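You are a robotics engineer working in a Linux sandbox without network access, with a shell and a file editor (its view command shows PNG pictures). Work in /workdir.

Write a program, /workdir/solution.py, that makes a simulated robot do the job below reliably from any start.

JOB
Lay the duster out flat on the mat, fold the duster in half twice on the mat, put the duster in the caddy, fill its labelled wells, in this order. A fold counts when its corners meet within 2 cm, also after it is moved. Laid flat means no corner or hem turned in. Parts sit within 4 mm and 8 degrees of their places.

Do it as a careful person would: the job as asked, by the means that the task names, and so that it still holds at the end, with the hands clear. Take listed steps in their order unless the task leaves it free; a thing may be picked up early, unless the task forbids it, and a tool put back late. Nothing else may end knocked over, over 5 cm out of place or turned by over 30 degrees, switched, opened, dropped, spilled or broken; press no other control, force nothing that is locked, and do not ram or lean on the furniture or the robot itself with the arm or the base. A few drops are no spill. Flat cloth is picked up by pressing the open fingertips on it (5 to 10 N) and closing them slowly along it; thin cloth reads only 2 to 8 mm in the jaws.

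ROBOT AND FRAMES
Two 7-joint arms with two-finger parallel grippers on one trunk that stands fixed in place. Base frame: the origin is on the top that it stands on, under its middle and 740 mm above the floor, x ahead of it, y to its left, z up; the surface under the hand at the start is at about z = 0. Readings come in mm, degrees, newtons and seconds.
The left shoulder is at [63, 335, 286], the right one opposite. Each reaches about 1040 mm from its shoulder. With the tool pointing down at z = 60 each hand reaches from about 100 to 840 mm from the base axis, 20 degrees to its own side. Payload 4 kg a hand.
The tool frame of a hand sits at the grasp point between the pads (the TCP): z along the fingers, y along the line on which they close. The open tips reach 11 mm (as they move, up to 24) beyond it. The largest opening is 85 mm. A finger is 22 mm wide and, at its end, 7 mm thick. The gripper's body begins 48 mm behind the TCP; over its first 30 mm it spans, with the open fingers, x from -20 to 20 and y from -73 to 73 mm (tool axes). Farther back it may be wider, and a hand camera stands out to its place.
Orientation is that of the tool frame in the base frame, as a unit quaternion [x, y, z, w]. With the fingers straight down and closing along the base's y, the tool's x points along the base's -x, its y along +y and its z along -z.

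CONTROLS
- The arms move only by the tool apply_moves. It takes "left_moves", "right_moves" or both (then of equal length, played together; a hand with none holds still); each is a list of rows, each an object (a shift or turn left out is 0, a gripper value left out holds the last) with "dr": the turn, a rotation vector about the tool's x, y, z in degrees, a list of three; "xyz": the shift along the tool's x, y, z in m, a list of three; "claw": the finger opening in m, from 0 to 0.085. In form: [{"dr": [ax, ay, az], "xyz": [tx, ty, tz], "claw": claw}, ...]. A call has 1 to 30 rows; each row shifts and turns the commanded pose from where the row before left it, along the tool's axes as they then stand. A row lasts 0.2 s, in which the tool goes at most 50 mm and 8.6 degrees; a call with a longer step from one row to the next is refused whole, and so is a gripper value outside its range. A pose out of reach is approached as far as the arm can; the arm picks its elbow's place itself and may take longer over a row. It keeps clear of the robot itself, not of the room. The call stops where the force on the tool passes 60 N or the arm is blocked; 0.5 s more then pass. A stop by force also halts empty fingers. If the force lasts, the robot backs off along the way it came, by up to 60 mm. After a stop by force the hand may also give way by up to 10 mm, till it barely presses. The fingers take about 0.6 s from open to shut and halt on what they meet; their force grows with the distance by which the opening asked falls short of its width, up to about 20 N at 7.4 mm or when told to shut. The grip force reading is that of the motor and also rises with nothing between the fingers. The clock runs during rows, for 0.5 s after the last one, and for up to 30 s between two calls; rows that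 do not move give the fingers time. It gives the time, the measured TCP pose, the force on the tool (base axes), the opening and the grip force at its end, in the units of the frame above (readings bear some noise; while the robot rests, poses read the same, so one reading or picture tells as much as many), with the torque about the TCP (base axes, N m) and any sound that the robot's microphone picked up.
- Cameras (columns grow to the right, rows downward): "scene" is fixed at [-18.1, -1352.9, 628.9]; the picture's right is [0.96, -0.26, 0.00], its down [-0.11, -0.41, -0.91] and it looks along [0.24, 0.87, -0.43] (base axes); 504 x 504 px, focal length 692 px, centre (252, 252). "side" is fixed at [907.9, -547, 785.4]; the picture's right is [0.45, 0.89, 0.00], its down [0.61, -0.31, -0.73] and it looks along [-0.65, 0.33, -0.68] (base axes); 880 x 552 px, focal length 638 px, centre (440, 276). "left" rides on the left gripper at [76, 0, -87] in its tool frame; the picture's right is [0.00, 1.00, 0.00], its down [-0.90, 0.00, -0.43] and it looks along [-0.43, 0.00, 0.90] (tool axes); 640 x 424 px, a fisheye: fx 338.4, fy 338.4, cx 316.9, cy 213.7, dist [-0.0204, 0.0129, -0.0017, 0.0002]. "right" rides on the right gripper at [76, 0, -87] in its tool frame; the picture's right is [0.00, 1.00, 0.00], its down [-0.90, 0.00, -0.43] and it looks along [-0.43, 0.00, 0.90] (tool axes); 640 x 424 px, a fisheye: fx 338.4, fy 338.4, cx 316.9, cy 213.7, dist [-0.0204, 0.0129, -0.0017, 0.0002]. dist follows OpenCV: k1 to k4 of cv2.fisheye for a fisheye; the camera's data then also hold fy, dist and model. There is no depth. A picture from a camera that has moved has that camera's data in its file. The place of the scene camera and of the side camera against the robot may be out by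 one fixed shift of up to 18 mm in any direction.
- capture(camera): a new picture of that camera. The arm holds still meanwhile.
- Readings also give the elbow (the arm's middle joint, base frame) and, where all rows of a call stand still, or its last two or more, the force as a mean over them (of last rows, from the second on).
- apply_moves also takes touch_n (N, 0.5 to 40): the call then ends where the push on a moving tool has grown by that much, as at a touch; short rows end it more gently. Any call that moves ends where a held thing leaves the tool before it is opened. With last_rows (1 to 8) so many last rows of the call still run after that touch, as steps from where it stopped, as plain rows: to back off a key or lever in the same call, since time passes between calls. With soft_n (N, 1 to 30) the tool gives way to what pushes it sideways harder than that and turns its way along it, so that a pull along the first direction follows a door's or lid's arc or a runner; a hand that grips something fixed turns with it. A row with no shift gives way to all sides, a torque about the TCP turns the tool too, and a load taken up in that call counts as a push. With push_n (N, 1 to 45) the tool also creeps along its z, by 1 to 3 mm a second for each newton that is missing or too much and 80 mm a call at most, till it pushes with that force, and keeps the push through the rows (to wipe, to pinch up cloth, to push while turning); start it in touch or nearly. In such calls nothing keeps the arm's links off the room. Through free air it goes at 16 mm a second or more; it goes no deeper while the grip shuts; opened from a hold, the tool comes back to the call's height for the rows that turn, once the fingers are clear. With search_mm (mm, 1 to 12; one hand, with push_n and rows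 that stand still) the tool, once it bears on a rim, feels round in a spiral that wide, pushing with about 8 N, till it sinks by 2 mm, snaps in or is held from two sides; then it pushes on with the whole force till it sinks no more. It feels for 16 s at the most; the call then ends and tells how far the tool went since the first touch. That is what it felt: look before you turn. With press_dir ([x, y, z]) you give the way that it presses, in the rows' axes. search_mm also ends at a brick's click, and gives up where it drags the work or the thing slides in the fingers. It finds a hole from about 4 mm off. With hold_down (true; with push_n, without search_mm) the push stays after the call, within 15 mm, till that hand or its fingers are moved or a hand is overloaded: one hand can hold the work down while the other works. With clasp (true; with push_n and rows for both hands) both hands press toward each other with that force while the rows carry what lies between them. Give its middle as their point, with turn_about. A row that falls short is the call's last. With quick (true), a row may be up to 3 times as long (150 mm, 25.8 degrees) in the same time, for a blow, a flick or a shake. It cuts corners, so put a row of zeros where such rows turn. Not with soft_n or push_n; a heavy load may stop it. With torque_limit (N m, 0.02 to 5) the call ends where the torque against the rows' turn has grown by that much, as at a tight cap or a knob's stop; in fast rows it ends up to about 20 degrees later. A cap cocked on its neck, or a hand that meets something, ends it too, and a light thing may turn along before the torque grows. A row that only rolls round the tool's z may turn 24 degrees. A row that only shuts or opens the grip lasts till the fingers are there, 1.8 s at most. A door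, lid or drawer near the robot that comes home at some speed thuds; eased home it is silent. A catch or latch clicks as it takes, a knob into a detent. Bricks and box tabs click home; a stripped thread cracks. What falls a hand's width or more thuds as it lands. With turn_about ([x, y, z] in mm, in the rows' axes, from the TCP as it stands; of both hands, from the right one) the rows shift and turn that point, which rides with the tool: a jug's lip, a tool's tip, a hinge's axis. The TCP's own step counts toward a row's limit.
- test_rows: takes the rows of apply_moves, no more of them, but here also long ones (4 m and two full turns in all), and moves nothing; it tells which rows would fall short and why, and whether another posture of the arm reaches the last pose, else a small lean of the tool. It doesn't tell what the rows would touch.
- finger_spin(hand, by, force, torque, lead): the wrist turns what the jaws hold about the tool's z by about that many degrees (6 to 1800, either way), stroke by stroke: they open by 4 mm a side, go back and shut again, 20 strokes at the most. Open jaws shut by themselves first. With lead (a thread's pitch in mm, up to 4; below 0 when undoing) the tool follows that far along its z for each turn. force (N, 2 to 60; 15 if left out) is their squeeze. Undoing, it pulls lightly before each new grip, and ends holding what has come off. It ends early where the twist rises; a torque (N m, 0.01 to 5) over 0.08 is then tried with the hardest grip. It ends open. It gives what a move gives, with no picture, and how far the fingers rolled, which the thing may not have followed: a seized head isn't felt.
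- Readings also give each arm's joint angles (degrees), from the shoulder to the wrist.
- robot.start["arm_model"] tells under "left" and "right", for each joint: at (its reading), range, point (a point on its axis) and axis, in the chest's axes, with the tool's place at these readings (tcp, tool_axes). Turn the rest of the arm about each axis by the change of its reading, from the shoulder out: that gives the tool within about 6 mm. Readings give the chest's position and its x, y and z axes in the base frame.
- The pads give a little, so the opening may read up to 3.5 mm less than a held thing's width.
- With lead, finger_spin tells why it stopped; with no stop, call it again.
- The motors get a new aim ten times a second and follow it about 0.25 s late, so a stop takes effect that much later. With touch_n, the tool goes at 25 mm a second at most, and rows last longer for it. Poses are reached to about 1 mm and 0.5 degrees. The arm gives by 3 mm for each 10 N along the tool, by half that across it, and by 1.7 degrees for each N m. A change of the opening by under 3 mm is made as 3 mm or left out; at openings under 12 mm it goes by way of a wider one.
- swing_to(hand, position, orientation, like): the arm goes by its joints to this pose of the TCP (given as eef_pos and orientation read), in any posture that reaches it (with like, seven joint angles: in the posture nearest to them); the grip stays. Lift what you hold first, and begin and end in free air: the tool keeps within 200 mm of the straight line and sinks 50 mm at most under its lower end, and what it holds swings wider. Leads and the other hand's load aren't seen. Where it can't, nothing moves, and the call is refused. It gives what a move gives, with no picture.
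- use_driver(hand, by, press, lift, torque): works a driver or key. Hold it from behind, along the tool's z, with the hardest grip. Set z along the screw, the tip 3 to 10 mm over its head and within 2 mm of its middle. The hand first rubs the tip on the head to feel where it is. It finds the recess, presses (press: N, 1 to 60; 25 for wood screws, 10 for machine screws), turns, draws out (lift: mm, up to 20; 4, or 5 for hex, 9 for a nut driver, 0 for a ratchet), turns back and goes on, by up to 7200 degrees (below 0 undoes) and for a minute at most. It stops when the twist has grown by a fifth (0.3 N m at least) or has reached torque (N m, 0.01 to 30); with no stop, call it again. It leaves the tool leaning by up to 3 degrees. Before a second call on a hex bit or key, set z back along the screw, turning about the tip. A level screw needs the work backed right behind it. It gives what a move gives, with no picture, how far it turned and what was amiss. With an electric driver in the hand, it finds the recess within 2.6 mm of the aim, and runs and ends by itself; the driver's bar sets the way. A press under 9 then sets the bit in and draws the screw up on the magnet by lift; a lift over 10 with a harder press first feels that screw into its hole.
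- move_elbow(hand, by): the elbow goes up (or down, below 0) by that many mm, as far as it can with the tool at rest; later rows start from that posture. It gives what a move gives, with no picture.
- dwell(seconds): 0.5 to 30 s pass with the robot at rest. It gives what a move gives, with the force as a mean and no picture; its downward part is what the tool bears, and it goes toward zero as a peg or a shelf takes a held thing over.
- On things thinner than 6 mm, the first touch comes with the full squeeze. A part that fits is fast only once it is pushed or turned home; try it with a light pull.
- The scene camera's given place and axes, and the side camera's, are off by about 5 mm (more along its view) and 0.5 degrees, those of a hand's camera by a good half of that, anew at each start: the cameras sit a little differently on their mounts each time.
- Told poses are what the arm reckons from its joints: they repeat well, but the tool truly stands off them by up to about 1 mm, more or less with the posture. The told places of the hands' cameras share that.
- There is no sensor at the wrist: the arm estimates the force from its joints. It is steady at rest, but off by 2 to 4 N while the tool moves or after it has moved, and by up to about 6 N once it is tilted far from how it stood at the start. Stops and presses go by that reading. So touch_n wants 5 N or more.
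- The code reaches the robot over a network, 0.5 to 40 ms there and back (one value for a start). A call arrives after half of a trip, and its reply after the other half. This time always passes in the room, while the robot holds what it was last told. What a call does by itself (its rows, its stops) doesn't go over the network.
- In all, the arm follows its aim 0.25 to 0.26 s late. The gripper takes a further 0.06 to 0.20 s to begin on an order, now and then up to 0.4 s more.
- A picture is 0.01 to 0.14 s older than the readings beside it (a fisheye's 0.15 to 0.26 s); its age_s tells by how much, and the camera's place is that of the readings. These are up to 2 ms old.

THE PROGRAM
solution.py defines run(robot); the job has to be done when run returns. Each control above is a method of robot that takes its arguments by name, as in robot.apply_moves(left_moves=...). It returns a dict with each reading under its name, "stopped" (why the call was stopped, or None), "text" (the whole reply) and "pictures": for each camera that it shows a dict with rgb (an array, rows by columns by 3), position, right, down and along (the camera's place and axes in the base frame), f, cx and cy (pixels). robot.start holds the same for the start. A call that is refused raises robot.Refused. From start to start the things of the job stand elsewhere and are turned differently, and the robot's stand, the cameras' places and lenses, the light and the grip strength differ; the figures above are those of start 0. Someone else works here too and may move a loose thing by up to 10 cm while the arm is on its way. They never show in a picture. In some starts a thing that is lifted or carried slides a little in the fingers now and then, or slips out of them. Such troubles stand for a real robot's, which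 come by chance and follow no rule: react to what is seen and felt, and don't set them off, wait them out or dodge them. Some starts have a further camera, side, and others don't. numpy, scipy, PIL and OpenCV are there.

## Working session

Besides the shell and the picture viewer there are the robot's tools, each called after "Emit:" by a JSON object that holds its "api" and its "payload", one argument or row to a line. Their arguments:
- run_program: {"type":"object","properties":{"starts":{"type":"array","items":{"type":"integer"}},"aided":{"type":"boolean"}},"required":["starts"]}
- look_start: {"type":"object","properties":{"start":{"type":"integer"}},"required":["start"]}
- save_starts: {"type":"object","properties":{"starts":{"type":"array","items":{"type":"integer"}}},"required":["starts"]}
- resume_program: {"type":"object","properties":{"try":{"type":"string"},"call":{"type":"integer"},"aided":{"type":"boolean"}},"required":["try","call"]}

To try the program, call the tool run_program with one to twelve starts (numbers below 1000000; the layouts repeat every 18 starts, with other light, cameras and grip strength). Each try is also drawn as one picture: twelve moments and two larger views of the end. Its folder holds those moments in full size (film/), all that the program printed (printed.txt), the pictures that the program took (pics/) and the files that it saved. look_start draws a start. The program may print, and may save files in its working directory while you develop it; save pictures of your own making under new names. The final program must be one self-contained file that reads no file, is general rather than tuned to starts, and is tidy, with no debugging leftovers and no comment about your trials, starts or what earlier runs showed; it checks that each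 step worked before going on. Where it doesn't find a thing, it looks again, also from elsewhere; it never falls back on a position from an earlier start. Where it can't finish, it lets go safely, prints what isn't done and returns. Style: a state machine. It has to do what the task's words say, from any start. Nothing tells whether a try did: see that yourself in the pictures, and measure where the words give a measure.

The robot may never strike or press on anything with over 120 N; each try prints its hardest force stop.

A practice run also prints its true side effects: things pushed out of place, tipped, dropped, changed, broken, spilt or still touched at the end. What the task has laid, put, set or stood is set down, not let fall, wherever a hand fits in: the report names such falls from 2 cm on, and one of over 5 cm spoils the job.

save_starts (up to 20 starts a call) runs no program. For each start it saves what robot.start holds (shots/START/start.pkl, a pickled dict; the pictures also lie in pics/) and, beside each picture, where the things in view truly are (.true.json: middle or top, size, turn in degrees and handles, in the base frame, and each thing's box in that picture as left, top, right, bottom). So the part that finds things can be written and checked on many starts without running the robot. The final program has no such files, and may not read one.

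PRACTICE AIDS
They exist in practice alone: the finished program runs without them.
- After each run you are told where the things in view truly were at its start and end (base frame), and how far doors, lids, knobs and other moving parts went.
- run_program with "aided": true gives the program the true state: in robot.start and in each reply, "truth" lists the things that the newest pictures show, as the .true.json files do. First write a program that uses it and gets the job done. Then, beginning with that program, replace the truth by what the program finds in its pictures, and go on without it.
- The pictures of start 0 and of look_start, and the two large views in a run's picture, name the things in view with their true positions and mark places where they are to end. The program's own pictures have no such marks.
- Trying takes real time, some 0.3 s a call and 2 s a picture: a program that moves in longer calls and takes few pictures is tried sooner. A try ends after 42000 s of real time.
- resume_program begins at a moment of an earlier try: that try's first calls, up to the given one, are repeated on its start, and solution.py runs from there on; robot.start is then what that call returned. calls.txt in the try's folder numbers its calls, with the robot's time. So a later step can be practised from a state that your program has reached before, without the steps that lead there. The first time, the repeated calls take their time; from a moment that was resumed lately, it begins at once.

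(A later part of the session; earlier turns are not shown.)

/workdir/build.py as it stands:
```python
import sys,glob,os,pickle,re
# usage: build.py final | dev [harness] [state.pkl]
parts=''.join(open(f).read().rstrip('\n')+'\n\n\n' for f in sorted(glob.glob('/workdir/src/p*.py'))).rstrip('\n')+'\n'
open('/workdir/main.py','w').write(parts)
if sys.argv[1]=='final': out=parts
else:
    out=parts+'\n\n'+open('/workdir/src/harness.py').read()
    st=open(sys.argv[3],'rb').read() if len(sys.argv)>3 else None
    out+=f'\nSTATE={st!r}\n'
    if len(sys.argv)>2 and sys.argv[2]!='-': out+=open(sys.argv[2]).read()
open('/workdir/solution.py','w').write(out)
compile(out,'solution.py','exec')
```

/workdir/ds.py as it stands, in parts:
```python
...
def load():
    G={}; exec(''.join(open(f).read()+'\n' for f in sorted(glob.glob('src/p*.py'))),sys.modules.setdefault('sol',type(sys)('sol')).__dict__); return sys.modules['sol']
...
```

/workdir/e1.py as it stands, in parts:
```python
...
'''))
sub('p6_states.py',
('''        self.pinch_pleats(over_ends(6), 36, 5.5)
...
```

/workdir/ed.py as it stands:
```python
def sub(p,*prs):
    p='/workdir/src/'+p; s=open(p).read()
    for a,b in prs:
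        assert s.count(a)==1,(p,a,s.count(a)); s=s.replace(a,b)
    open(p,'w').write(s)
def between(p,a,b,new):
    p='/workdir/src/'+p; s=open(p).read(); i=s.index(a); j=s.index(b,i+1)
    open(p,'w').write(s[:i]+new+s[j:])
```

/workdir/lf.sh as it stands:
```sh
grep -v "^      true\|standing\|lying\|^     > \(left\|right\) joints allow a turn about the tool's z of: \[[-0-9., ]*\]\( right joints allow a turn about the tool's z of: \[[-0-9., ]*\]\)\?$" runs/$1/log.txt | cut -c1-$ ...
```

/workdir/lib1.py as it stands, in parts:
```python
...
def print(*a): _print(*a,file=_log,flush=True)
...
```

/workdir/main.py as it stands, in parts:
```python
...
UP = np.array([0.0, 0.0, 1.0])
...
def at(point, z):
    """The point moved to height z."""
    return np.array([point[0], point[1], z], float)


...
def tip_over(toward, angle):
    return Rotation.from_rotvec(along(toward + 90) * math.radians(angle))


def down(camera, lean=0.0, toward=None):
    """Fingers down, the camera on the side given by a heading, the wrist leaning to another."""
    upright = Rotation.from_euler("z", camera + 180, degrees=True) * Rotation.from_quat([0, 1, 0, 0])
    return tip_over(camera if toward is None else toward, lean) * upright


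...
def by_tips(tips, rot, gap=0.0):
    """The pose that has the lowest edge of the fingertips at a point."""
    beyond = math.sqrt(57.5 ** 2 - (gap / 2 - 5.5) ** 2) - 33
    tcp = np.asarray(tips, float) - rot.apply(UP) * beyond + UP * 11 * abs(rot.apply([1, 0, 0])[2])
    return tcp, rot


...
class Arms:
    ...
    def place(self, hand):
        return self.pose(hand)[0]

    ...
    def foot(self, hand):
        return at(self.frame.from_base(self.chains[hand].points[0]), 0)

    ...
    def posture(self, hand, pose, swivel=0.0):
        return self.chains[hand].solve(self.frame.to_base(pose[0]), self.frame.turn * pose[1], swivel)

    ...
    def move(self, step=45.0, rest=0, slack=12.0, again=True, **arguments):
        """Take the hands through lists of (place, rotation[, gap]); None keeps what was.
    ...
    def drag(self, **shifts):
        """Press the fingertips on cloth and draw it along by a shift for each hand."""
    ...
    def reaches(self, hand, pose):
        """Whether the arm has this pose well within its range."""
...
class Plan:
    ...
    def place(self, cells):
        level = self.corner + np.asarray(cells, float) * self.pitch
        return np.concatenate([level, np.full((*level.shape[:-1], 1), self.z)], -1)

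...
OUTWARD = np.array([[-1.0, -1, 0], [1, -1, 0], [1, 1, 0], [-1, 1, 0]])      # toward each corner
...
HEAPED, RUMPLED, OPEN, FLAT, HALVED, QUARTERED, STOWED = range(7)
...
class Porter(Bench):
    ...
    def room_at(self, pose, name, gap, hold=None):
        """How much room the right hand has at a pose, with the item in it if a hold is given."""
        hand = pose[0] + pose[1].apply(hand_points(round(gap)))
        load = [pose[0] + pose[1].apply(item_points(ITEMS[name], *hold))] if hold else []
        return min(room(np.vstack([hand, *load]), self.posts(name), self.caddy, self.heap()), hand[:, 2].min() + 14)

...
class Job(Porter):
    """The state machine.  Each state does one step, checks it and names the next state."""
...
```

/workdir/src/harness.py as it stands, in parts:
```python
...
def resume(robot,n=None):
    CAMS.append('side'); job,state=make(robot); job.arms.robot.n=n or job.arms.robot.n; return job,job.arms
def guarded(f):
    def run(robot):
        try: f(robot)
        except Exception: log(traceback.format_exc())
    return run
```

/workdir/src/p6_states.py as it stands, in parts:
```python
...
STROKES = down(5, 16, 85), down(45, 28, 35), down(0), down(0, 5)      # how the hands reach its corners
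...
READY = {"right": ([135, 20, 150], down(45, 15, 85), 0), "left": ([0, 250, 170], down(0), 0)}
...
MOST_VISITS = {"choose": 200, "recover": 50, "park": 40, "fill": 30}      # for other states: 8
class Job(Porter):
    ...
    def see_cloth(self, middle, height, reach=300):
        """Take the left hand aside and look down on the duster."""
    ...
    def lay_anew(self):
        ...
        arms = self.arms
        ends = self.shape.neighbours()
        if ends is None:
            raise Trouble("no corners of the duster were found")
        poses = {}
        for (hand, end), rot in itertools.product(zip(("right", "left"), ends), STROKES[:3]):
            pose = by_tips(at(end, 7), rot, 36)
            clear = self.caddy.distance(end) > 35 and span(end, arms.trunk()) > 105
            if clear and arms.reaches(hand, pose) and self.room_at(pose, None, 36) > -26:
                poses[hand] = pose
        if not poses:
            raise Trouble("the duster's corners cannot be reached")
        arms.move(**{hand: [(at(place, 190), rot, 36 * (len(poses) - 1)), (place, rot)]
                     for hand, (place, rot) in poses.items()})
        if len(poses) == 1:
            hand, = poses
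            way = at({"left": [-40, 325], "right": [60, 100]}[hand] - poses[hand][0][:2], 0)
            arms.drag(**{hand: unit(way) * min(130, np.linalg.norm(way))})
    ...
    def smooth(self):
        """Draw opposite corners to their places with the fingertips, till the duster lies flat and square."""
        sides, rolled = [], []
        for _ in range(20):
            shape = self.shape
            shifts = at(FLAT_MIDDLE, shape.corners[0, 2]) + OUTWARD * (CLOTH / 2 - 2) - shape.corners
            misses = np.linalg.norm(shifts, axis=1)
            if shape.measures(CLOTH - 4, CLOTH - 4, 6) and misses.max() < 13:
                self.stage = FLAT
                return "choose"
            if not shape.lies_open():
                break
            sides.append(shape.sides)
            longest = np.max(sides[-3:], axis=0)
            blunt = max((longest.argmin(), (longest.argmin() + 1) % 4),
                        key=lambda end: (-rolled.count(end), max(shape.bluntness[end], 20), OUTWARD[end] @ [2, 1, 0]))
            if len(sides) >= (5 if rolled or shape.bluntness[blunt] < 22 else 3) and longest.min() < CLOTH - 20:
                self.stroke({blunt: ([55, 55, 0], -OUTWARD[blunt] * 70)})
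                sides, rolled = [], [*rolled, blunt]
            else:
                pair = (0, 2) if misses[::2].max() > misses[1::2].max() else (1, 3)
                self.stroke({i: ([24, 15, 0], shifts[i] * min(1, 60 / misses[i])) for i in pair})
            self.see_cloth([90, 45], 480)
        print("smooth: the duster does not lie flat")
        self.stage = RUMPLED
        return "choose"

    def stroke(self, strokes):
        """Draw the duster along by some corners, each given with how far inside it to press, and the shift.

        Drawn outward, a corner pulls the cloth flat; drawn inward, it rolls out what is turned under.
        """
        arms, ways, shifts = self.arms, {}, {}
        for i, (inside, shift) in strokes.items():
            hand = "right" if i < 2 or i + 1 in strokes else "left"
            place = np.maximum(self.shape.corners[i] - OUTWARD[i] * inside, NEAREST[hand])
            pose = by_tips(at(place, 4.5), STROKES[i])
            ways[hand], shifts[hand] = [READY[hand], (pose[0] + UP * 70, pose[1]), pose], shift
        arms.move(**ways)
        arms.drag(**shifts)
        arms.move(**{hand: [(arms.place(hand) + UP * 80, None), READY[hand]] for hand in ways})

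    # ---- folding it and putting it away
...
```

```bash
cd /workdir; grep -n "def room_at" -A22 src/p5_job.py; cat > k3.py <<'E'
import pickle,types,sys
import numpy as np
import main as M
from main import *
nm,n,(d,fr,model)=pickle.load(open('runs/192_start165/state_078_smooth.pkl','rb'))
R=types.SimpleNamespace(start=dict(model,pictures={}))
job=Job(R); job.arms.frame.__dict__=fr
for k,v in d.items():
    if isinstance(v,tuple) and v and isinstance(v[0],str) and v[0]=='obj': o=object.__new__(getattr(M,v[1])); o.__dict__=v[2]; v=o
    setattr(job,k,v)
A=job.arms
print(A.foot('right'),A.chains['right'].limits)
for p in [(-63,-104),(-74,-110),(-72,-117),(-23,-115),(0,-128),(-50,-128),(20,-100),(-90,-128)]:
    for r in [(5,16,85),(30,15,85),(5,22,85),(5,28,85),(5,22,110),(5,28,110),(5,34,100)]:
        pose=by_tips(at(p,7),down(*r),36)
        a,m=A.posture('right',pose)
        print(p,r,A.reaches('right',pose),round(job.room_at(pose,None,36)),np.round(a).astype(int),round(m))
E
python build.py dev -; python k3.py
```

```text
199:    def room_at(self, pose, name, gap, hold=None):
200-        """How much room the right hand has at a pose, with the item in it if a hold is given."""
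201-        hand = pose[0] + pose[1].apply(hand_points(round(gap)))
202-        load = [pose[0] + pose[1].apply(item_points(ITEMS[name], *hold))] if hold else []
203-        return min(room(np.vstack([hand, *load]), self.posts(name), self.caddy, self.heap()), hand[:, 2].min() + 14)
204-
205-    def can_be_at(self, pose, name, least, gap=None):
206-        """Whether the hand, open for an item or to a gap, has this much room at a pose and gets there from above."""
207-        return (self.room_at(pose, name, ITEMS[name].width + 20 if gap is None else gap) > least
208-                and all(self.arms.reaches("right", (place, pose[1])) for place in (pose[0], at(pose[0], HOVER))))
209-
210-    def grasps(self, name, for_well):
211-        """The ways to take an item, as (cost, pose)."""
212-        item, (foot, axis) = ITEMS[name], self.places[name]
213-        out = heading_of(foot - self.arms.foot("right"))
214-        if axis[2] > 0.7:
215-            best = self.caddy.heading + 20 if for_well else out
216-            return [(0.12 * lean + 0.02 * abs(wrap(out + turn - best)),
217-                     (foot + UP * item.grip, down(out + turn, lean)))
218-                    for lean in ((0,) if for_well else (0, 10, 20, 28, 36)) for turn in range(-135, 136, 15)]
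219-        choices = []
220-        for lean, bank, side, share in itertools.product(range(-24, 45, 8), (0, -12, 12), (0, 180), (0.53, 0.68, 0.33)):
221-            rot = tip_over(heading_of(axis) + 90, bank) * down(heading_of(axis) + side, lean, heading_of(axis))
[ 130.4122685  -192.60803231    0.        ] [[-175.  175.]
 [-126.  126.]
 [-175.  175.]
 [   2.  145.]
 [-175.  175.]
 [-117.  117.]
 [-175.  175.]]
(-63, -104) (5, 16, 85) True -32 [ 90  33   0 142 -38  20 -93] 0
(-63, -104) (30, 15, 85) True -39 [ 91  32   0 142 -38  19 -69] 0
(-63, -104) (5, 22, 85) True -32 [ 85  35   0 138 -36  27 -91] 0
(-63, -104) (5, 28, 85) True -32 [ 81  39   0 134 -34  34 -89] 0
(-63, -104) (5, 22, 110) True -79 [  93   36    0  132  -19   33 -116] 0
(-63, -104) (5, 28, 110) True -78 [  91   40    0  127  -19   40 -114] 0
(-63, -104) (5, 34, 100) True -60 [  84   43    0  125  -23   44 -103] 0
(-74, -110) (5, 16, 85) True -42 [ 93  33   0 141 -39  20 -95] 0
(-74, -110) (30, 15, 85) True -43 [ 94  32   0 141 -39  19 -71] 0
(-74, -110) (5, 22, 85) True -42 [ 88  36   0 137 -37  27 -92] 0
(-74, -110) (5, 28, 85) True -42 [ 83  39   0 134 -35  34 -89] 0
(-74, -110) (5, 22, 110) True -75 [  95   37    0  131  -20   33 -117] 0
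(-74, -110) (5, 28, 110) True -78 [  93   40    0  126  -20   40 -115] 0
(-74, -110) (5, 34, 100) True -72 [  86   44    0  124  -24   45 -104] 0
(-72, -117) (5, 16, 85) True -40 [ 94  33   0 142 -41  20 -93] 0
(-72, -117) (30, 15, 85) False -38 [ 95  32   0 143 -41  19 -70] 0
(-72, -117) (5, 22, 85) True -40 [ 88  35   0 139 -39  26 -90] 0
(-72, -117) (5, 28, 85) True -40 [ 84  39   0 135 -37  33 -88] 0
(-72, -117) (5, 22, 110) True -75 [  96   36    0  132  -21   32 -117] 0
(-72, -117) (5, 28, 110) True -78 [  93   40    0  127  -21   40 -115] 0
(-72, -117) (5, 34, 100) True -71 [  87   43    0  126  -25   44 -104] 0
(-23, -115) (5, 16, 85) False 9 [ 85  32   0 145 -45  16 -80] 36
(-23, -115) (30, 15, 85) False 1 [ 86  31   0 145 -46  15 -56] 43
(-23, -115) (5, 22, 85) False 9 [ 80  35   0 144 -38  23 -82] 0
(-23, -115) (5, 28, 85) True 8 [ 75  38   0 140 -33  30 -83] 0
(-23, -115) (5, 22, 110) True -45 [  90   35    0  139  -20   28 -111] 0
(-23, -115) (5, 28, 110) True -47 [  87   39    0  134  -18   35 -110] 0
(-23, -115) (5, 34, 100) True -23 [  80   43    0  131  -22   40 -100] 0
(0, -128) (5, 16, 85) False 14 [ 82  31  -1 145 -51  13 -71] 88
(0, -128) (30, 15, 85) False 15 [ 83  30  -1 145 -52  13 -47] 95
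(0, -128) (5, 22, 85) False 11 [ 77  35   0 145 -42  20 -75] 39
(0, -128) (5, 28, 85) False 8 [ 72  38   0 144 -35  26 -78] 0
(0, -128) (5, 22, 110) False -23 [  88   35    0  143  -21   24 -107] 0
(0, -128) (5, 28, 110) True -30 [  85   38    0  138  -18   31 -108] 0
(0, -128) (5, 34, 100) True -2 [ 78  42   0 135 -21  36 -97] 0
(-50, -128) (5, 16, 85) False -16 [ 92  32   0 145 -49  17 -84] 16
(-50, -128) (30, 15, 85) False -14 [ 93  31   0 145 -49  16 -60] 22
(-50, -128) (5, 22, 85) False -17 [ 86  35   0 143 -43  23 -84] 0
(-50, -128) (5, 28, 85) True -17 [ 82  38   0 139 -38  30 -84] 0
(-50, -128) (5, 22, 110) True -71 [  95   36    0  137  -23   29 -114] 0
(-50, -128) (5, 28, 110) True -76 [  92   39    0  132  -21   36 -112] 0
(-50, -128) (5, 34, 100) True -51 [  85   43    0  130  -26   41 -101] 0
(20, -100) (5, 16, 85) False 14 [ 73  32  -1 145 -37  14 -77] 62
(20, -100) (30, 15, 85) False 15 [ 74  31  -1 145 -37  13 -52] 71
(20, -100) (5, 22, 85) False 11 [ 69  35   0 145 -30  22 -79] 6
(20, -100) (5, 28, 85) True 8 [ 66  38   0 141 -25  29 -81] 0
(20, -100) (5, 22, 110) True 0 [  80   35    0  142  -13   25 -108] 0
(20, -100) (5, 28, 110) True -2 [  79   38    0  136  -12   33 -108] 0
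(20, -100) (5, 34, 100) True 6 [ 72  42   0 133 -15  39 -98] 0
(-90, -128) (5, 16, 85) True -52 [ 98  33   0 141 -43  20 -97] 0
(-90, -128) (30, 15, 85) True -51 [ 99  32   0 141 -42  19 -73] 0
(-90, -128) (5, 22, 85) True -57 [ 92  36   0 138 -41  27 -92] 0
(-90, -128) (5, 28, 85) True -57 [ 88  39   0 134 -40  33 -90] 0
(-90, -128) (5, 22, 110) True -78 [ 100   37    0  131  -23   33 -119] 0
(-90, -128) (5, 28, 110) True -77 [  97   40    0  126  -23   40 -116] 0
(-90, -128) (5, 34, 100) True -77 [  90   43    0  125  -28   44 -105] 0
```

```bash
cd /workdir; cat > e61.py <<'E'
from ed import *
sub('p6_states.py',
("""            if clear and arms.reaches(hand, pose) and self.room_at(pose, None, 36) > -26:
""","""            if clear and arms.reaches(hand, pose) and self.room_at(pose, None, 36) > (-40 if rot is STROKES[0] else -26):
"""),
("""                self.stroke({blunt: ([55, 55, 0], -OUTWARD[blunt] * 70)})
""","""                if len(rolled) == 2:
                    break
                self.stroke({blunt: ([55, 55, 0], -OUTWARD[blunt] * 70)})
"""),
("""            pose = by_tips(at(place, 4.5), STROKES[i])
            ways[hand], shifts[hand] = [READY[hand], (pose[0] + UP * 70, pose[1]), pose], shift
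        arms.move(**ways)
        arms.drag(**shifts)
        arms.move(**{hand: [(arms.place(hand) + UP * 80, None), READY[hand]] for hand in ways})
""","""            poses = (by_tips(at(place, 4.5), tip_over(95, lean) * STROKES[i]) for lean in (0, 6, 12, 18))
            pose = next((pose for pose in poses if hand == "left" or arms.posture(hand, pose)[1] < 3), None)
            if pose is not None:
                ways[hand], shifts[hand] = [READY[hand], (pose[0] + UP * 70, pose[1]), pose], shift
        if ways:
            arms.move(**ways)
            arms.drag(**shifts)
            arms.move(**{hand: [(arms.place(hand) + UP * 80, None), READY[hand]] for hand in ways})
"""))
E
python e61.py; python build.py dev -; sed -i '/^print(A.foot/,$d' k3.py; cat >> k3.py <<'E'
for i,ps in {0:[(-71,-117),(-60,-100),(-50,-110),(-23,-115),(0,-128),(-33,-72)],1:[(237,-117),(200,-74),(206,-77),(180,-110),(150,-110),(275,-30)],2:[(246,212),(300,212),(350,190),(200,160)]}.items():
    for p in ps:
        print(i,p,[(round(A.posture('right',by_tips(at(p,4.5),tip_over(95,l)*STROKES[i]))[1])) for l in (0,6,12,18)])
E
python k3.py
cat > x22.py <<'E'
def x(robot):
    global STOP,NOREC
    STOP='fold_once'; NOREC=False
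    job,arms=resume(robot,99)
    job.see_cloth([90,45],480)
    job.stage=RUMPLED
    MOST_VISITS['lay_anew']=2
    job.run('lay_anew')
run=guarded(x)
E
python build.py dev x22.py runs/192_start165/state_078_smooth.pkl
```

```text
0 (-71, -117) [0, 0, 0, 0]
0 (-60, -100) [0, 0, 0, 0]
0 (-50, -110) [0, 0, 0, 0]
0 (-23, -115) [36, 0, 0, 0]
0 (0, -128) [88, 32, 0, 0]
0 (-33, -72) [0, 0, 0, 0]
1 (237, -117) [0, 0, 0, 0]
1 (200, -74) [0, 0, 0, 0]
1 (206, -77) [0, 0, 0, 0]
1 (180, -110) [0, 0, 0, 0]
1 (150, -110) [33, 0, 0, 0]
1 (275, -30) [0, 0, 0, 0]
2 (246, 212) [0, 0, 0, 0]
2 (300, 212) [0, 0, 0, 0]
2 (350, 190) [0, 0, 0, 0]
2 (200, 160) [0, 0, 0, 0]
```

Emit:
{"api": "resume_program", "payload": {
  "try": "197_start165",
  "call": 99,
  "aided": true
}}

```text
start 165: the program ran to its end; ended at 472 s after 122 calls; force stops 0; side effects: duster is still touched; picture: runs/201_start165/film.png
truly, at the start (base frame, mm): duster middle [456.0, -515.0, 17.0], its own corners [[326.0, -582.0, 12.0], [513.0, -657.0, 5.0], [578.0, -510.0, 5.0], [387.0, -388.0, 5.0]], 35% lying open; mat top [110.0, -103.0, 2.0], turned 45.0 degrees; caddy top [454.0, -515.0, 4.0], turned 67.0 degrees; caddy middle [469.0, -479.0, 13.0], turned -23.0 degrees; tool oil dropper middle [194.0, -448.0, 54.0], turned -1.0 degrees; polish tin middle [360.0, -206.0, 24.0], turned 28.0 degrees; grease stick middle [229.0, -393.0, 40.0], turned -55.0 degrees; round brush middle [353.0, -293.0, 53.0], turned -21.0 degrees; deep twenty-four socket middle [584.0, -682.0, 33.0], turned -57.0 degrees; short thirty-two socket middle [524.0, -744.0, 19.0], turned 151.0 degrees; tall socket extension middle [638.0, -740.0, 63.0], turned -75.0 degrees; spark plug socket middle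 [641.0, -624.0, 32.0], turned -66.0 degrees; deep eighteen socket middle [576.0, -797.0, 33.0], turned 165.0 degrees; deep twenty-seven socket middle [698.0, -679.0, 33.0], turned -60.0 degrees; drive adaptor middle [705.0, -565.0, 20.0], turned -58.0 degrees; short twenty-four socket middle [756.0, -619.0, 19.0], turned 175.0 degrees
truly, at the end (base frame, mm): duster middle [257.0, -53.0, 4.0], its own corners [[36.0, -30.0, 23.0], [194.0, -295.0, 3.0], [441.0, -141.0, 1.0], [313.0, 190.0, 2.0]], 92% lying open; mat top [110.0, -103.0, 2.0], turned 45.0 degrees; caddy top [454.0, -515.0, 4.0], turned 67.0 degrees; caddy middle [469.0, -479.0, 13.0], turned -23.0 degrees; tool oil dropper middle [592.0, -144.0, 54.0], turned 14.0 degrees; polish tin middle [712.0, -329.0, 23.0], turned 28.0 degrees; grease stick middle [642.0, -194.0, 40.0], turned 35.0 degrees; round brush middle [694.0, -247.0, 53.0], turned -21.0 degrees
lay_anew: the right hand has no cloth
smooth: the duster does not lie flat
Not done: lay the duster flat, fold it once, fold it again, put it in the caddy, put the oil in its well, put the polish in its well, put the grease in its well, put the brush in its well.
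```

```bash
cd /workdir; sh lf.sh 201_start165 150 | grep -v "^     >" | head -100
```

```text
#100 t=204.4 ap l [-74.  266.9 299.9] F=[ 0.6 -1.  -0.9] gap=85.1 J=[ 34  -4 -11 112  -1  72   1] 
#100 t=204.4 ap r [ 85.2 -12.  378.3] F=[-0.2  1.1  1. ] gap=85.1 J=[ 39 -28 -10 113  -4  82  -3] 
      own [[-90, -128, 5], [262, -102, 1], [254, 196, 1], [-97, 223, 3]] D 484/484 open 0.92 top 21.0
#101 capture right own [[-90, -128, 5], [262, -102, 1], [254, 196, 1], [-97, 223, 3]] D 484/484 open 0.92 top 21.0
   cloth [[-85, -126], [264, -99], [260, 224], [-90, 221]] sides [350.1 323.7 349.3 347.3] area 0.862 blunt [15.6 18.4 14.1 17. ]
== lay_anew after call 101 rt=2 cpu=0
#102 t=208.1 ap l [-72.8 192.8  29.9] F=[ 1.2 -0.8  0.2] gap=35.6 J=[ 55  31  -8 137  18  13 -34] 
#102 t=208.1 ap r [-65.8 -95.5  31. ] F=[1.3 1.3 8. ] gap=37.0 J=[ -53  -47 -120  140  -64   55  -54] 
      own [[-91, -129, 5], [262, -102, 1], [254, 196, 1], [-97, 223, 3]] D 484/484 open 0.92 top 21.0
#103 t=209.1 ap r [-65.3 -96.5  30.6] F=[0.3 0.3 5.4] gap=33.3 J=[ -53  -47 -120  140  -65   54  -53] 
      own [[-88, -132, 4], [262, -102, 1], [254, 196, 1], [-97, 223, 3]] D 484/484 open 0.92 top 21.0
#104 t=209.8 ap r [-66.2 -97.2  30.2] F=[0.6 1.4 6.4] gap=33.7 J=[ -52  -47 -120  140  -65   54  -53] 
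      own [[-88, -134, 3], [262, -102, 1], [254, 196, 1], [-98, 223, 4]] D 485/485 open 0.92 top 21.0
#105 t=212.9 ap r [-66.1 -97.8  27.8] F=[1.6 0.2 9.3] gap=0.0 J=[ -53  -48 -120  140  -65   55  -53] 
      own [[-86, -147, 4], [267, -103, 1], [245, 194, 2], [-107, 209, 5]] D 487/487 open 0.92 top 22.0
#106 t=214.2 ap r [-66.3 -97.2  28.8] F=[2.5 0.2 1.7] gap=0.0 J=[ -52  -47 -120  140  -65   55  -53] 
      own [[-85, -147, 4], [267, -103, 1], [245, 194, 2], [-107, 209, 5]] D 487/487 open 0.92 top 22.0
#107 t=215.5 ap r [-66.6 -96.4  30. ] F=[ 1.3 -0.4  5.2] gap=36.3 J=[ -52  -47 -119  140  -65   55  -53] 
      own [[-91, -129, 5], [267, -103, 1], [245, 194, 1], [-107, 209, 4]] D 487/487 open 0.91 top 22.0
#108 t=216.2 ap r [-65.6 -97.2  30.1] F=[0.5 1.8 6.7] gap=37.0 J=[ -53  -47 -119  140  -65   55  -52] 
      own [[-91, -131, 5], [267, -103, 1], [245, 194, 1], [-107, 209, 4]] D 487/487 open 0.91 top 22.0
#109 t=219.7 ap r [-64.8 -98.6  27.3] F=[ 0.9  0.4 14.4] gap=0.0 J=[ -53  -48 -120  140  -65   55  -52] 
      own [[-83, -151, 3], [269, -102, 1], [243, 194, 2], [-109, 205, 5]] D 487/487 open 0.92 top 21.0
#110 t=221.1 ap r [-64.7 -98.6  28.4] F=[ 0.  -0.3  3.1] gap=0.0 J=[ -53  -48 -120  140  -65   55  -52] 
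#111 t=222.4 ap r [-65.3 -98.2  30. ] F=[ 1.  -0.7  5. ] gap=39.3 J=[ -53  -47 -119  140  -65   55  -53] 
      own [[-90, -131, 5], [269, -102, 1], [243, 194, 2], [-110, 206, 5]] D 488/488 open 0.91 top 21.0
#112 t=223.1 ap r [-65.3 -98.1  29.8] F=[ 2.1 -0.8  5.3] gap=39.3 J=[ -53  -47 -119  141  -65   55  -52] 
#113 t=226.2 ap r [-65.4 -97.9  27.5] F=[-0.3  0.7  9.2] gap=0.0 J=[ -53  -48 -120  141  -66   55  -51] 
      own [[-84, -148, 3], [269, -102, 1], [243, 194, 2], [-110, 206, 5]] D 488/488 open 0.92 top 21.0
#114 t=227.5 ap r [-65.5 -97.7  28.3] F=[ 1.3 -0.1  2. ] gap=0.0 J=[ -53  -47 -119  141  -66   55  -52] 
#115 t=228.8 ap r [-65.8 -97.9  30.2] F=[1.5 1.2 6.7] gap=43.2 J=[ -53  -47 -119  141  -66   55  -52] 
      own [[-91, -126, 4], [269, -102, 1], [243, 194, 2], [-110, 206, 5]] D 488/488 open 0.9 top 21.0
#116 t=229.5 ap r [-65.5 -97.4  30. ] F=[0.8 0.7 6.3] gap=43.2 J=[ -52  -47 -119  140  -65   55  -53] 
      own [[-91, -126, 5], [269, -102, 1], [243, 194, 2], [-110, 206, 5]] D 488/488 open 0.9 top 21.0
#117 t=232.9 ap r [-64.8 -97.7  27.6] F=[1.5 0.9 7.9] gap=0.0 J=[ -53  -48 -119  140  -65   55  -53] 
      own [[-83, -147, 3], [269, -102, 1], [243, 194, 2], [-110, 206, 5]] D 488/488 open 0.92 top 21.0
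#118 t=234.2 ap r [-65.1 -97.6  28.5] F=[1.6 1.3 2. ] gap=0.0 J=[ -53  -48 -119  140  -65   55  -53] 
#119 t=235.5 ap r [-65.5 -97.2  29.8] F=[2.2 0.9 6.1] gap=46.5 J=[ -53  -48 -119  140  -65   56  -53] 
      own [[-90, -124, 4], [269, -102, 1], [243, 194, 2], [-110, 206, 5]] D 488/488 open 0.9 top 21.0
#120 t=236.2 ap r [-65.3 -97.6  29.9] F=[2.3 1.  6. ] gap=46.5 J=[ -52  -47 -119  140  -65   55  -53] 
#121 t=241.5 ap r [-65.6 -99.3  27.6] F=[ 2.3 -2.8  9.2] gap=0.0 J=[ -52  -48 -119  140  -65   55  -53] 
      own [[-82, -148, 3], [269, -102, 1], [243, 194, 2], [-110, 206, 5]] D 488/488 open 0.92 top 21.0
#122 t=242.8 ap r [-66. -98.  29.] F=[ 2.1 -1.3  2.3] gap=0.0 J=[ -52  -48 -119  140  -65   55  -53] 
#123 t=243.8 ap l [-72.5 193.   30.2] F=[ 1.2 -0.8  0.4] gap=32.7 J=[ 55  31  -8 137  18  13 -34] 
      own [[-82, -148, 3], [269, -102, 1], [243, 194, 2], [-109, 206, 5]] D 487/487 open 0.92 top 21.0
#124 t=244.5 ap l [-70.4 193.2  30.2] F=[-0.1  0.8  0. ] gap=32.7 J=[ 54  31  -8 137  18  12 -34] 
#125 t=248.0 ap l [-70.2 193.5  27.9] F=[ 0.9 -0.6  6.2] gap=2.0 J=[ 56  32  -7 137  19  12 -35] 
      own [[-93, -136, 3], [265, -103, 1], [242, 194, 3], [-101, 200, 3]] D 475/475 open 0.92 top 19.0
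#126 t=249.3 ap l [-70.2 193.4  29.5] F=[ 0.8 -0.1 -0.4] gap=2.0 J=[ 55  31  -7 137  18  12 -34] 
      own [[-93, -136, 3], [265, -103, 1], [242, 194, 3], [-101, 200, 3]] D 475/475 open 0.93 top 19.0
#127 t=250.8 ap l [-70.9 193.3  89.3] F=[ 0.5  0.4 -0.1] gap=2.0 J=[ 48  21 -16 134  13  26 -30] 
#127 t=250.8 ap r [-65.1 -97.9  88.4] F=[0.8 0.6 1.8] gap=0.0 J=[ -44  -38 -109  137  -50   60  -66] 
      own [[-105, -125, 3], [253, -93, 1], [229, 197, 3], [-98, 202, 55]] D 464/464 open 0.89 top 76.0
!! TROUBLE the right hand has no cloth
== recover after call 127 rt=132 cpu=1
#128 t=252.1 ap l [-70.9 193.3  89.3] F=[ 0.4  0.5 -0.1] gap=24.1 J=[ 48  21 -16 134  13  26 -30] 
#128 t=252.1 ap r [-65.1 -97.9  88.4] F=[0.8 0.6 1.8] gap=22.1 J=[ -44  -38 -109  137  -50   60  -66] 
      own [[-105, -125, 3], [253, -93, 1], [230, 197, 3], [-120, 230, 3]] D 493/493 open 0.93 top 20.0
#129 t=253.6 ap l [-70.8 193.  185.8] F=[ 1.1 -0.9 -1. ] gap=24.1 J=[ 42   7 -20 125   3  48 -20] 
#129 t=253.6 ap r [-65.2 -98.1 185.5] F=[ 0.8 -0.5  1.9] gap=22.1 J=[-25 -25 -91 128 -33  71 -86] 
#130 t=259.3 sw r [-65.8 -98.2 185.6] F=[-0.2  1.8  1.5] gap=22.1 J=[  88    5   -3  130  -14   56 -121] 
#131 t=262.6 ap l [-74.9 267.5 299.3] F=[ 0.2  1.1 -1. ] gap=85.1 J=[ 32  -4 -12 112  -1  72   1] 
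#131 t=262.6 ap r [374.1 219.  280.5] F=[ 0.6 -0.6  1.8] gap=85.1 J=[  36   26   38   83  -21   76 -100] 
#132 capture right own [[-105, -125, 3], [253, -93, 1], [230, 197, 3], [-120, 230, 3]] D 493/493 open 0.93 top 20.0
#133 t=267.1 ap r [214.4   2.7 368.6] F=[ 3.2 -0.5  3.5] gap=85.1 J=[ 58 -27  24 114   8  78   9] 
#134 capture right own [[-105, -125, 3], [253, -93, 1], [230, 197, 3], [-120, 230, 3]] D 493/493 open 0.93 top 20.0
#135 t=270.3 ap r [379.1 -18.7 263.6] F=[1.3 0.4 1.7] gap=85.1 J=[ 30  11  51 107 -11  74  -9] 
#136 t=273.2 sw r [379.1 -18.5 263.2] F=[1.3 1.3 1.9] gap=85.1 J=[-13   9   1 106  -3  73 -21] 
#137 capture right own [[-105, -125, 3], [253, -93, 1], [230, 197, 3], [-120, 230, 3]] D 493/493 open 0.93 top 20.0
#138 t=279.8 ap l [-74.2 267.  300.2] F=[ 0.2 -0.6 -1.3] gap=85.1 J=[ 32  -4 -12 112  -1  72   1] 
#138 t=279.8 ap r [274.9 -29.1 398.2] F=[-0.3  0.7  2.1] gap=85.1 J=[  0 -19   7 106  -8  85  53] 
#139 capture right own [[-105, -125, 3], [253, -93, 1], [230, 197, 3], [-120, 230, 3]] D 493/493 open 0.93 top 20.0
   cloth [[-102, -121], [255, -91], [236, 227], [-112, 231]] sides [358.3 318.8 347.5 352.7] area 0.897 blunt [14.9 15.5 16.3 14.9]
#140 t=281.6 ap l [-75.  266.6 300.1] F=[ 0.4 -0.2 -0.9] gap=85.1 J=[ 32  -4 -12 112  -1  72   1] 
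#140 t=281.6 ap r [ 85.3   4.1 377.6] F=[1.1 0.9 1.5] gap=85.1 J=[ -1 -32 -25 112 -18  85  23] 
#141 capture right own [[-105, -125, 3], [253, -93, 1], [230, 197, 3], [-120, 230, 3]] D 493/493 open 0.93 top 20.0
#142 t=285.1 sw r [ 85.5   4.6 377.6] F=[2.3 0.9 2.7] gap=85.1 J=[ 59 -25  -1 113   3  80 -16] 
   cloth [[-104, -116], [253, -90], [236, 229], [-116, 231]] sides [357.9 319.  352.  346.8] area 0.897 blunt [25.5 16.3 14.9 13.5]
== smooth after call 142 rt=224 cpu=5
#143 t=288.5 ap l [-93.6 212.4  30. ] F=[-0.8 -0.4 -1.5] gap=0.0 J=[ 50  32  -9 137  13  17 -26] 
#143 t=288.5 ap r [234.7 -71.9  30.7] F=[-0.4 -0.1  2.2] gap=0.0 J=[ -3  38   0 133  -5  36   7] 
      own [[-105, -125, 3], [253, -93, 1], [230, 197, 3], [-120, 231, 5]] D 494/494 open 0.93 top 20.0
#144 t=292.1 ap l [-73.4 206.6  27.9] F=[-0.8 -0.1  6.4] gap=0.0 J=[ 50  33 -10 133  13  19 -25] 
#144 t=292.1 ap r [ 240.6 -114.6   29. ] F=[1.1 1.4 3. ] gap=0.0 J=[ -8  38   2 137  -2  32  12] 
      own [[-105, -132, 3], [256, -136, 1], [253, 165, 1], [-99, 226, 6]] D 507/507 open 0.96 top 19.0
#145 t=294.8 ap l [ -4.2 247.3 168.6] F=[0.1 0.2 0.1] gap=0.0 J=[ 36  16 -16 118   5  47 -10] 
#145 t=294.8 ap r [131.   15.7 150.3] F=[-0.8  1.3  2. ] gap=0.0 J=[ 33  14 -10 128   2  53 -44] 
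      own [[-106, -133, 3], [253, -132, 1], [253, 165, 1], [-98, 225, 4]] D 500/500 open 0.95 top 20.0
#146 t=297.6 ap l [-75.  266.2 299.4] F=[ 0.7  0.3 -0.9] gap=85.1 J=[ 30  -4 -14 112  -1  72   1] 
#146 t=297.6 ap r [ 84.  -11.7 377.6] F=[1.3 0.1 1.1] gap=85.1 J=[ 46 -27  -7 113  -2  81  -8] 
#147 capture right own [[-106, -133, 3], [253, -132, 1], [253, 165, 1], [-98, 225, 4]] D 500/500 open 0.95 top 20.0
   cloth [[-102, -133], [255, -130], [262, 193], [-91, 225]] sides [357.6 323.2 354.2 358.2] area 0.911 blunt [11.4 17.  17.  14.9]
#148 t=301.3 ap l [233.8 173.9  28.3] F=[ 1.6 -0.1 10.7] gap=0.0 J=[ 48  55 -12  75  12  52 -18] 
#148 t=301.3 ap r [ -81.7 -114.1   28.7] F=[ 0.5 -0.1  2.9] gap=0.0 J=[  91   33   -6  141  -34   18 -102] 
      own [[-107, -131, 3], [253, -132, 1], [252, 166, 1], [-98, 225, 4]] D 500/500 open 0.95 top 20.0
#149 t=304.5 ap l [232.4 203.3  28.5] F=[ 0.2 -3.5  6.2] gap=0.0 J=[ 45  54 -12  76  12  51 -15] 
#149 t=304.5 ap r [ -74.4 -114.7   28. ] F=[-0.2  0.5  6.2] gap=0.0 J=[  89   33   -7  142  -34   17 -101] 
      own [[-99, -132, 4], [260, -102, 1], [252, 195, 1], [-98, 226, 4]] D 485/486 open 0.92 top 20.0
#150 t=306.9 ap l [ -5.5 248.1 167. ] F=[ 1.2 -0.5  0.6] gap=0.0 J=[ 35  16 -17 118   7  47 -11] 
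#150 t=306.9 ap r [130.7  17.2 148.5] F=[-0.1 -0.7  1.1] gap=0.0 J=[ 29  14 -15 128   3  53 -47] 
```

```bash
cd /workdir; cat > e62.py <<'E'
from ed import *
sub('p6_states.py',
("""> (-40 if rot is STROKES[0] else -26):
""","""> -26:
"""),
("""                if len(rolled) == 2:
                    break
""",""))
E
python e62.py; diff keep/src_192/p6_states.py src/p6_states.py; python build.py final; grep -n "open(\|pickle\|truth\|log(" solution.py; wc -l solution.py; awk 'length>125' solution.py | wc -l; python -m pyflakes solution.py 2>&1 | head; cp solution.py keep/solution_202.py; cp -r src keep/src_202; cat c189.py
```

```text
362,366c362,369
<             pose = by_tips(at(place, 4.5), STROKES[i])
<             ways[hand], shifts[hand] = [READY[hand], (pose[0] + UP * 70, pose[1]), pose], shift
<         arms.move(**ways)
<         arms.drag(**shifts)
<         arms.move(**{hand: [(arms.place(hand) + UP * 80, None), READY[hand]] for hand in ways})
---
>             poses = (by_tips(at(place, 4.5), tip_over(95, lean) * STROKES[i]) for lean in (0, 6, 12, 18))
>             pose = next((pose for pose in poses if hand == "left" or arms.posture(hand, pose)[1] < 3), None)
>             if pose is not None:
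>                 ways[hand], shifts[hand] = [READY[hand], (pose[0] + UP * 70, pose[1]), pose], shift
>         if ways:
>             arms.move(**ways)
>             arms.drag(**shifts)
>             arms.move(**{hand: [(arms.place(hand) + UP * 80, None), READY[hand]] for hand in ways})
438:        tones = np.log(self.rgb + 0.1)
741:        one, other = (np.log(view.colours(feet[:, None] + np.array(marks) @ frames) + 0.1) for marks in pair)
946:    def lies_open(self):
1670:            self.stage = OPEN if self.shape.lies_open() else RUMPLED
1799:        if not self.shape.lies_open():
1814:            if not shape.lies_open():
2011 solution.py
1
python3.13: No module named pyflakes
import numpy as np,itertools
C={131:([[461,-321,8],[465,-320,8],[461,-329,11],[461,-327,5]],47),132:([[394,-379,7],[390,-378,8],[386,-387,10],[395,-390,5]],54),133:([[459,-373,7],[462,-371,8],[456,-377,13],[460,-384,5]],44),134:([[383,-369,6],[379,-367,7],[374,-374,10],[383,-380,5]],50),135:([[428,-378,7],[432,-376,8],[425,-383,14],[424,-387,5]],44),136:([[501,-294,7],[504,-299,9],[498,-304,11],[498,-303,5]],35),137:([[462,-320,7],[455,-322,7],[450,-330,11],[461,-331,5]],52),138:([[465,-327,6],[466,-317,5],[477,-330,20],[461,-338,5]],48),139:([[455,-347,7],[458,-342,8],[454,-349,10],[456,-355,5]],42),140:([[438,-385,7],[435,-386,7],[429,-394,10],[436,-392,5]],49),141:([[416,-394,7],[414,-391,8],[405,-399,12],[416,-404,5]],41),142:([[452,-316,7],[458,-311,6],[450,-319,11],[454,-326,5]],52),
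143:([[430,-378,7],[438,-375,8],[434,-382,12],[426,-384,5]],26),144:([[392,-347,7],[394,-349,8],[388,-355,12],[394,-357,5]],47),145:([[391,-357,7],[398,-356,6],[398,-365,10],[392,-367,5]],42),146:([[363,-399,7],[369,-390,6],[363,-399,11],[366,-411,5]],44),147:([[427,-380,6],[426,-378,8],[424,-387,11],[431,-391,5]],66),148:([[422,-407,6],[423,-404,8],[418,-409,10],[423,-419,5]],34),149:([[464,-317,7],[462,-315,9],[456,-320,11],[466,-327,5]],47),150:([[387,-382,7],[387,-380,8],[384,-387,10],[388,-393,5]],54),151:([[443,-358,6],[445,-359,8],[441,-365,11],[445,-369,5]],43),152:([[380,-363,7],[398,-367,11],[389,-371,10],[379,-375,5]],49),153:([[423,-387,7],[423,-386,8],[419,-392,11],[422,-398,5]],44),154:([[490,-289,7],[497,-285,7],[492,-291,12],[490,-298,5]],36)}
R=[]
for k,(c,h) in C.items():
    c=np.array(c,float); a=np.radians(h-180); M=np.array([[np.cos(a),np.sin(a)],[-np.sin(a),np.cos(a)]])
    r=(c[:3,:2]-c[3,:2])@M.T; R.append(r)
    print(k,' '.join(f"{'ABCD'[i]}{'ABCD'[j]} {np.linalg.norm(c[i]-c[j]):4.1f}" for i,j in itertools.combinations(range(4),2)),np.round(r).astype(int).tolist())
print(np.mean(R,0).round(1).tolist(),np.std(R,0).round(1).tolist())
```

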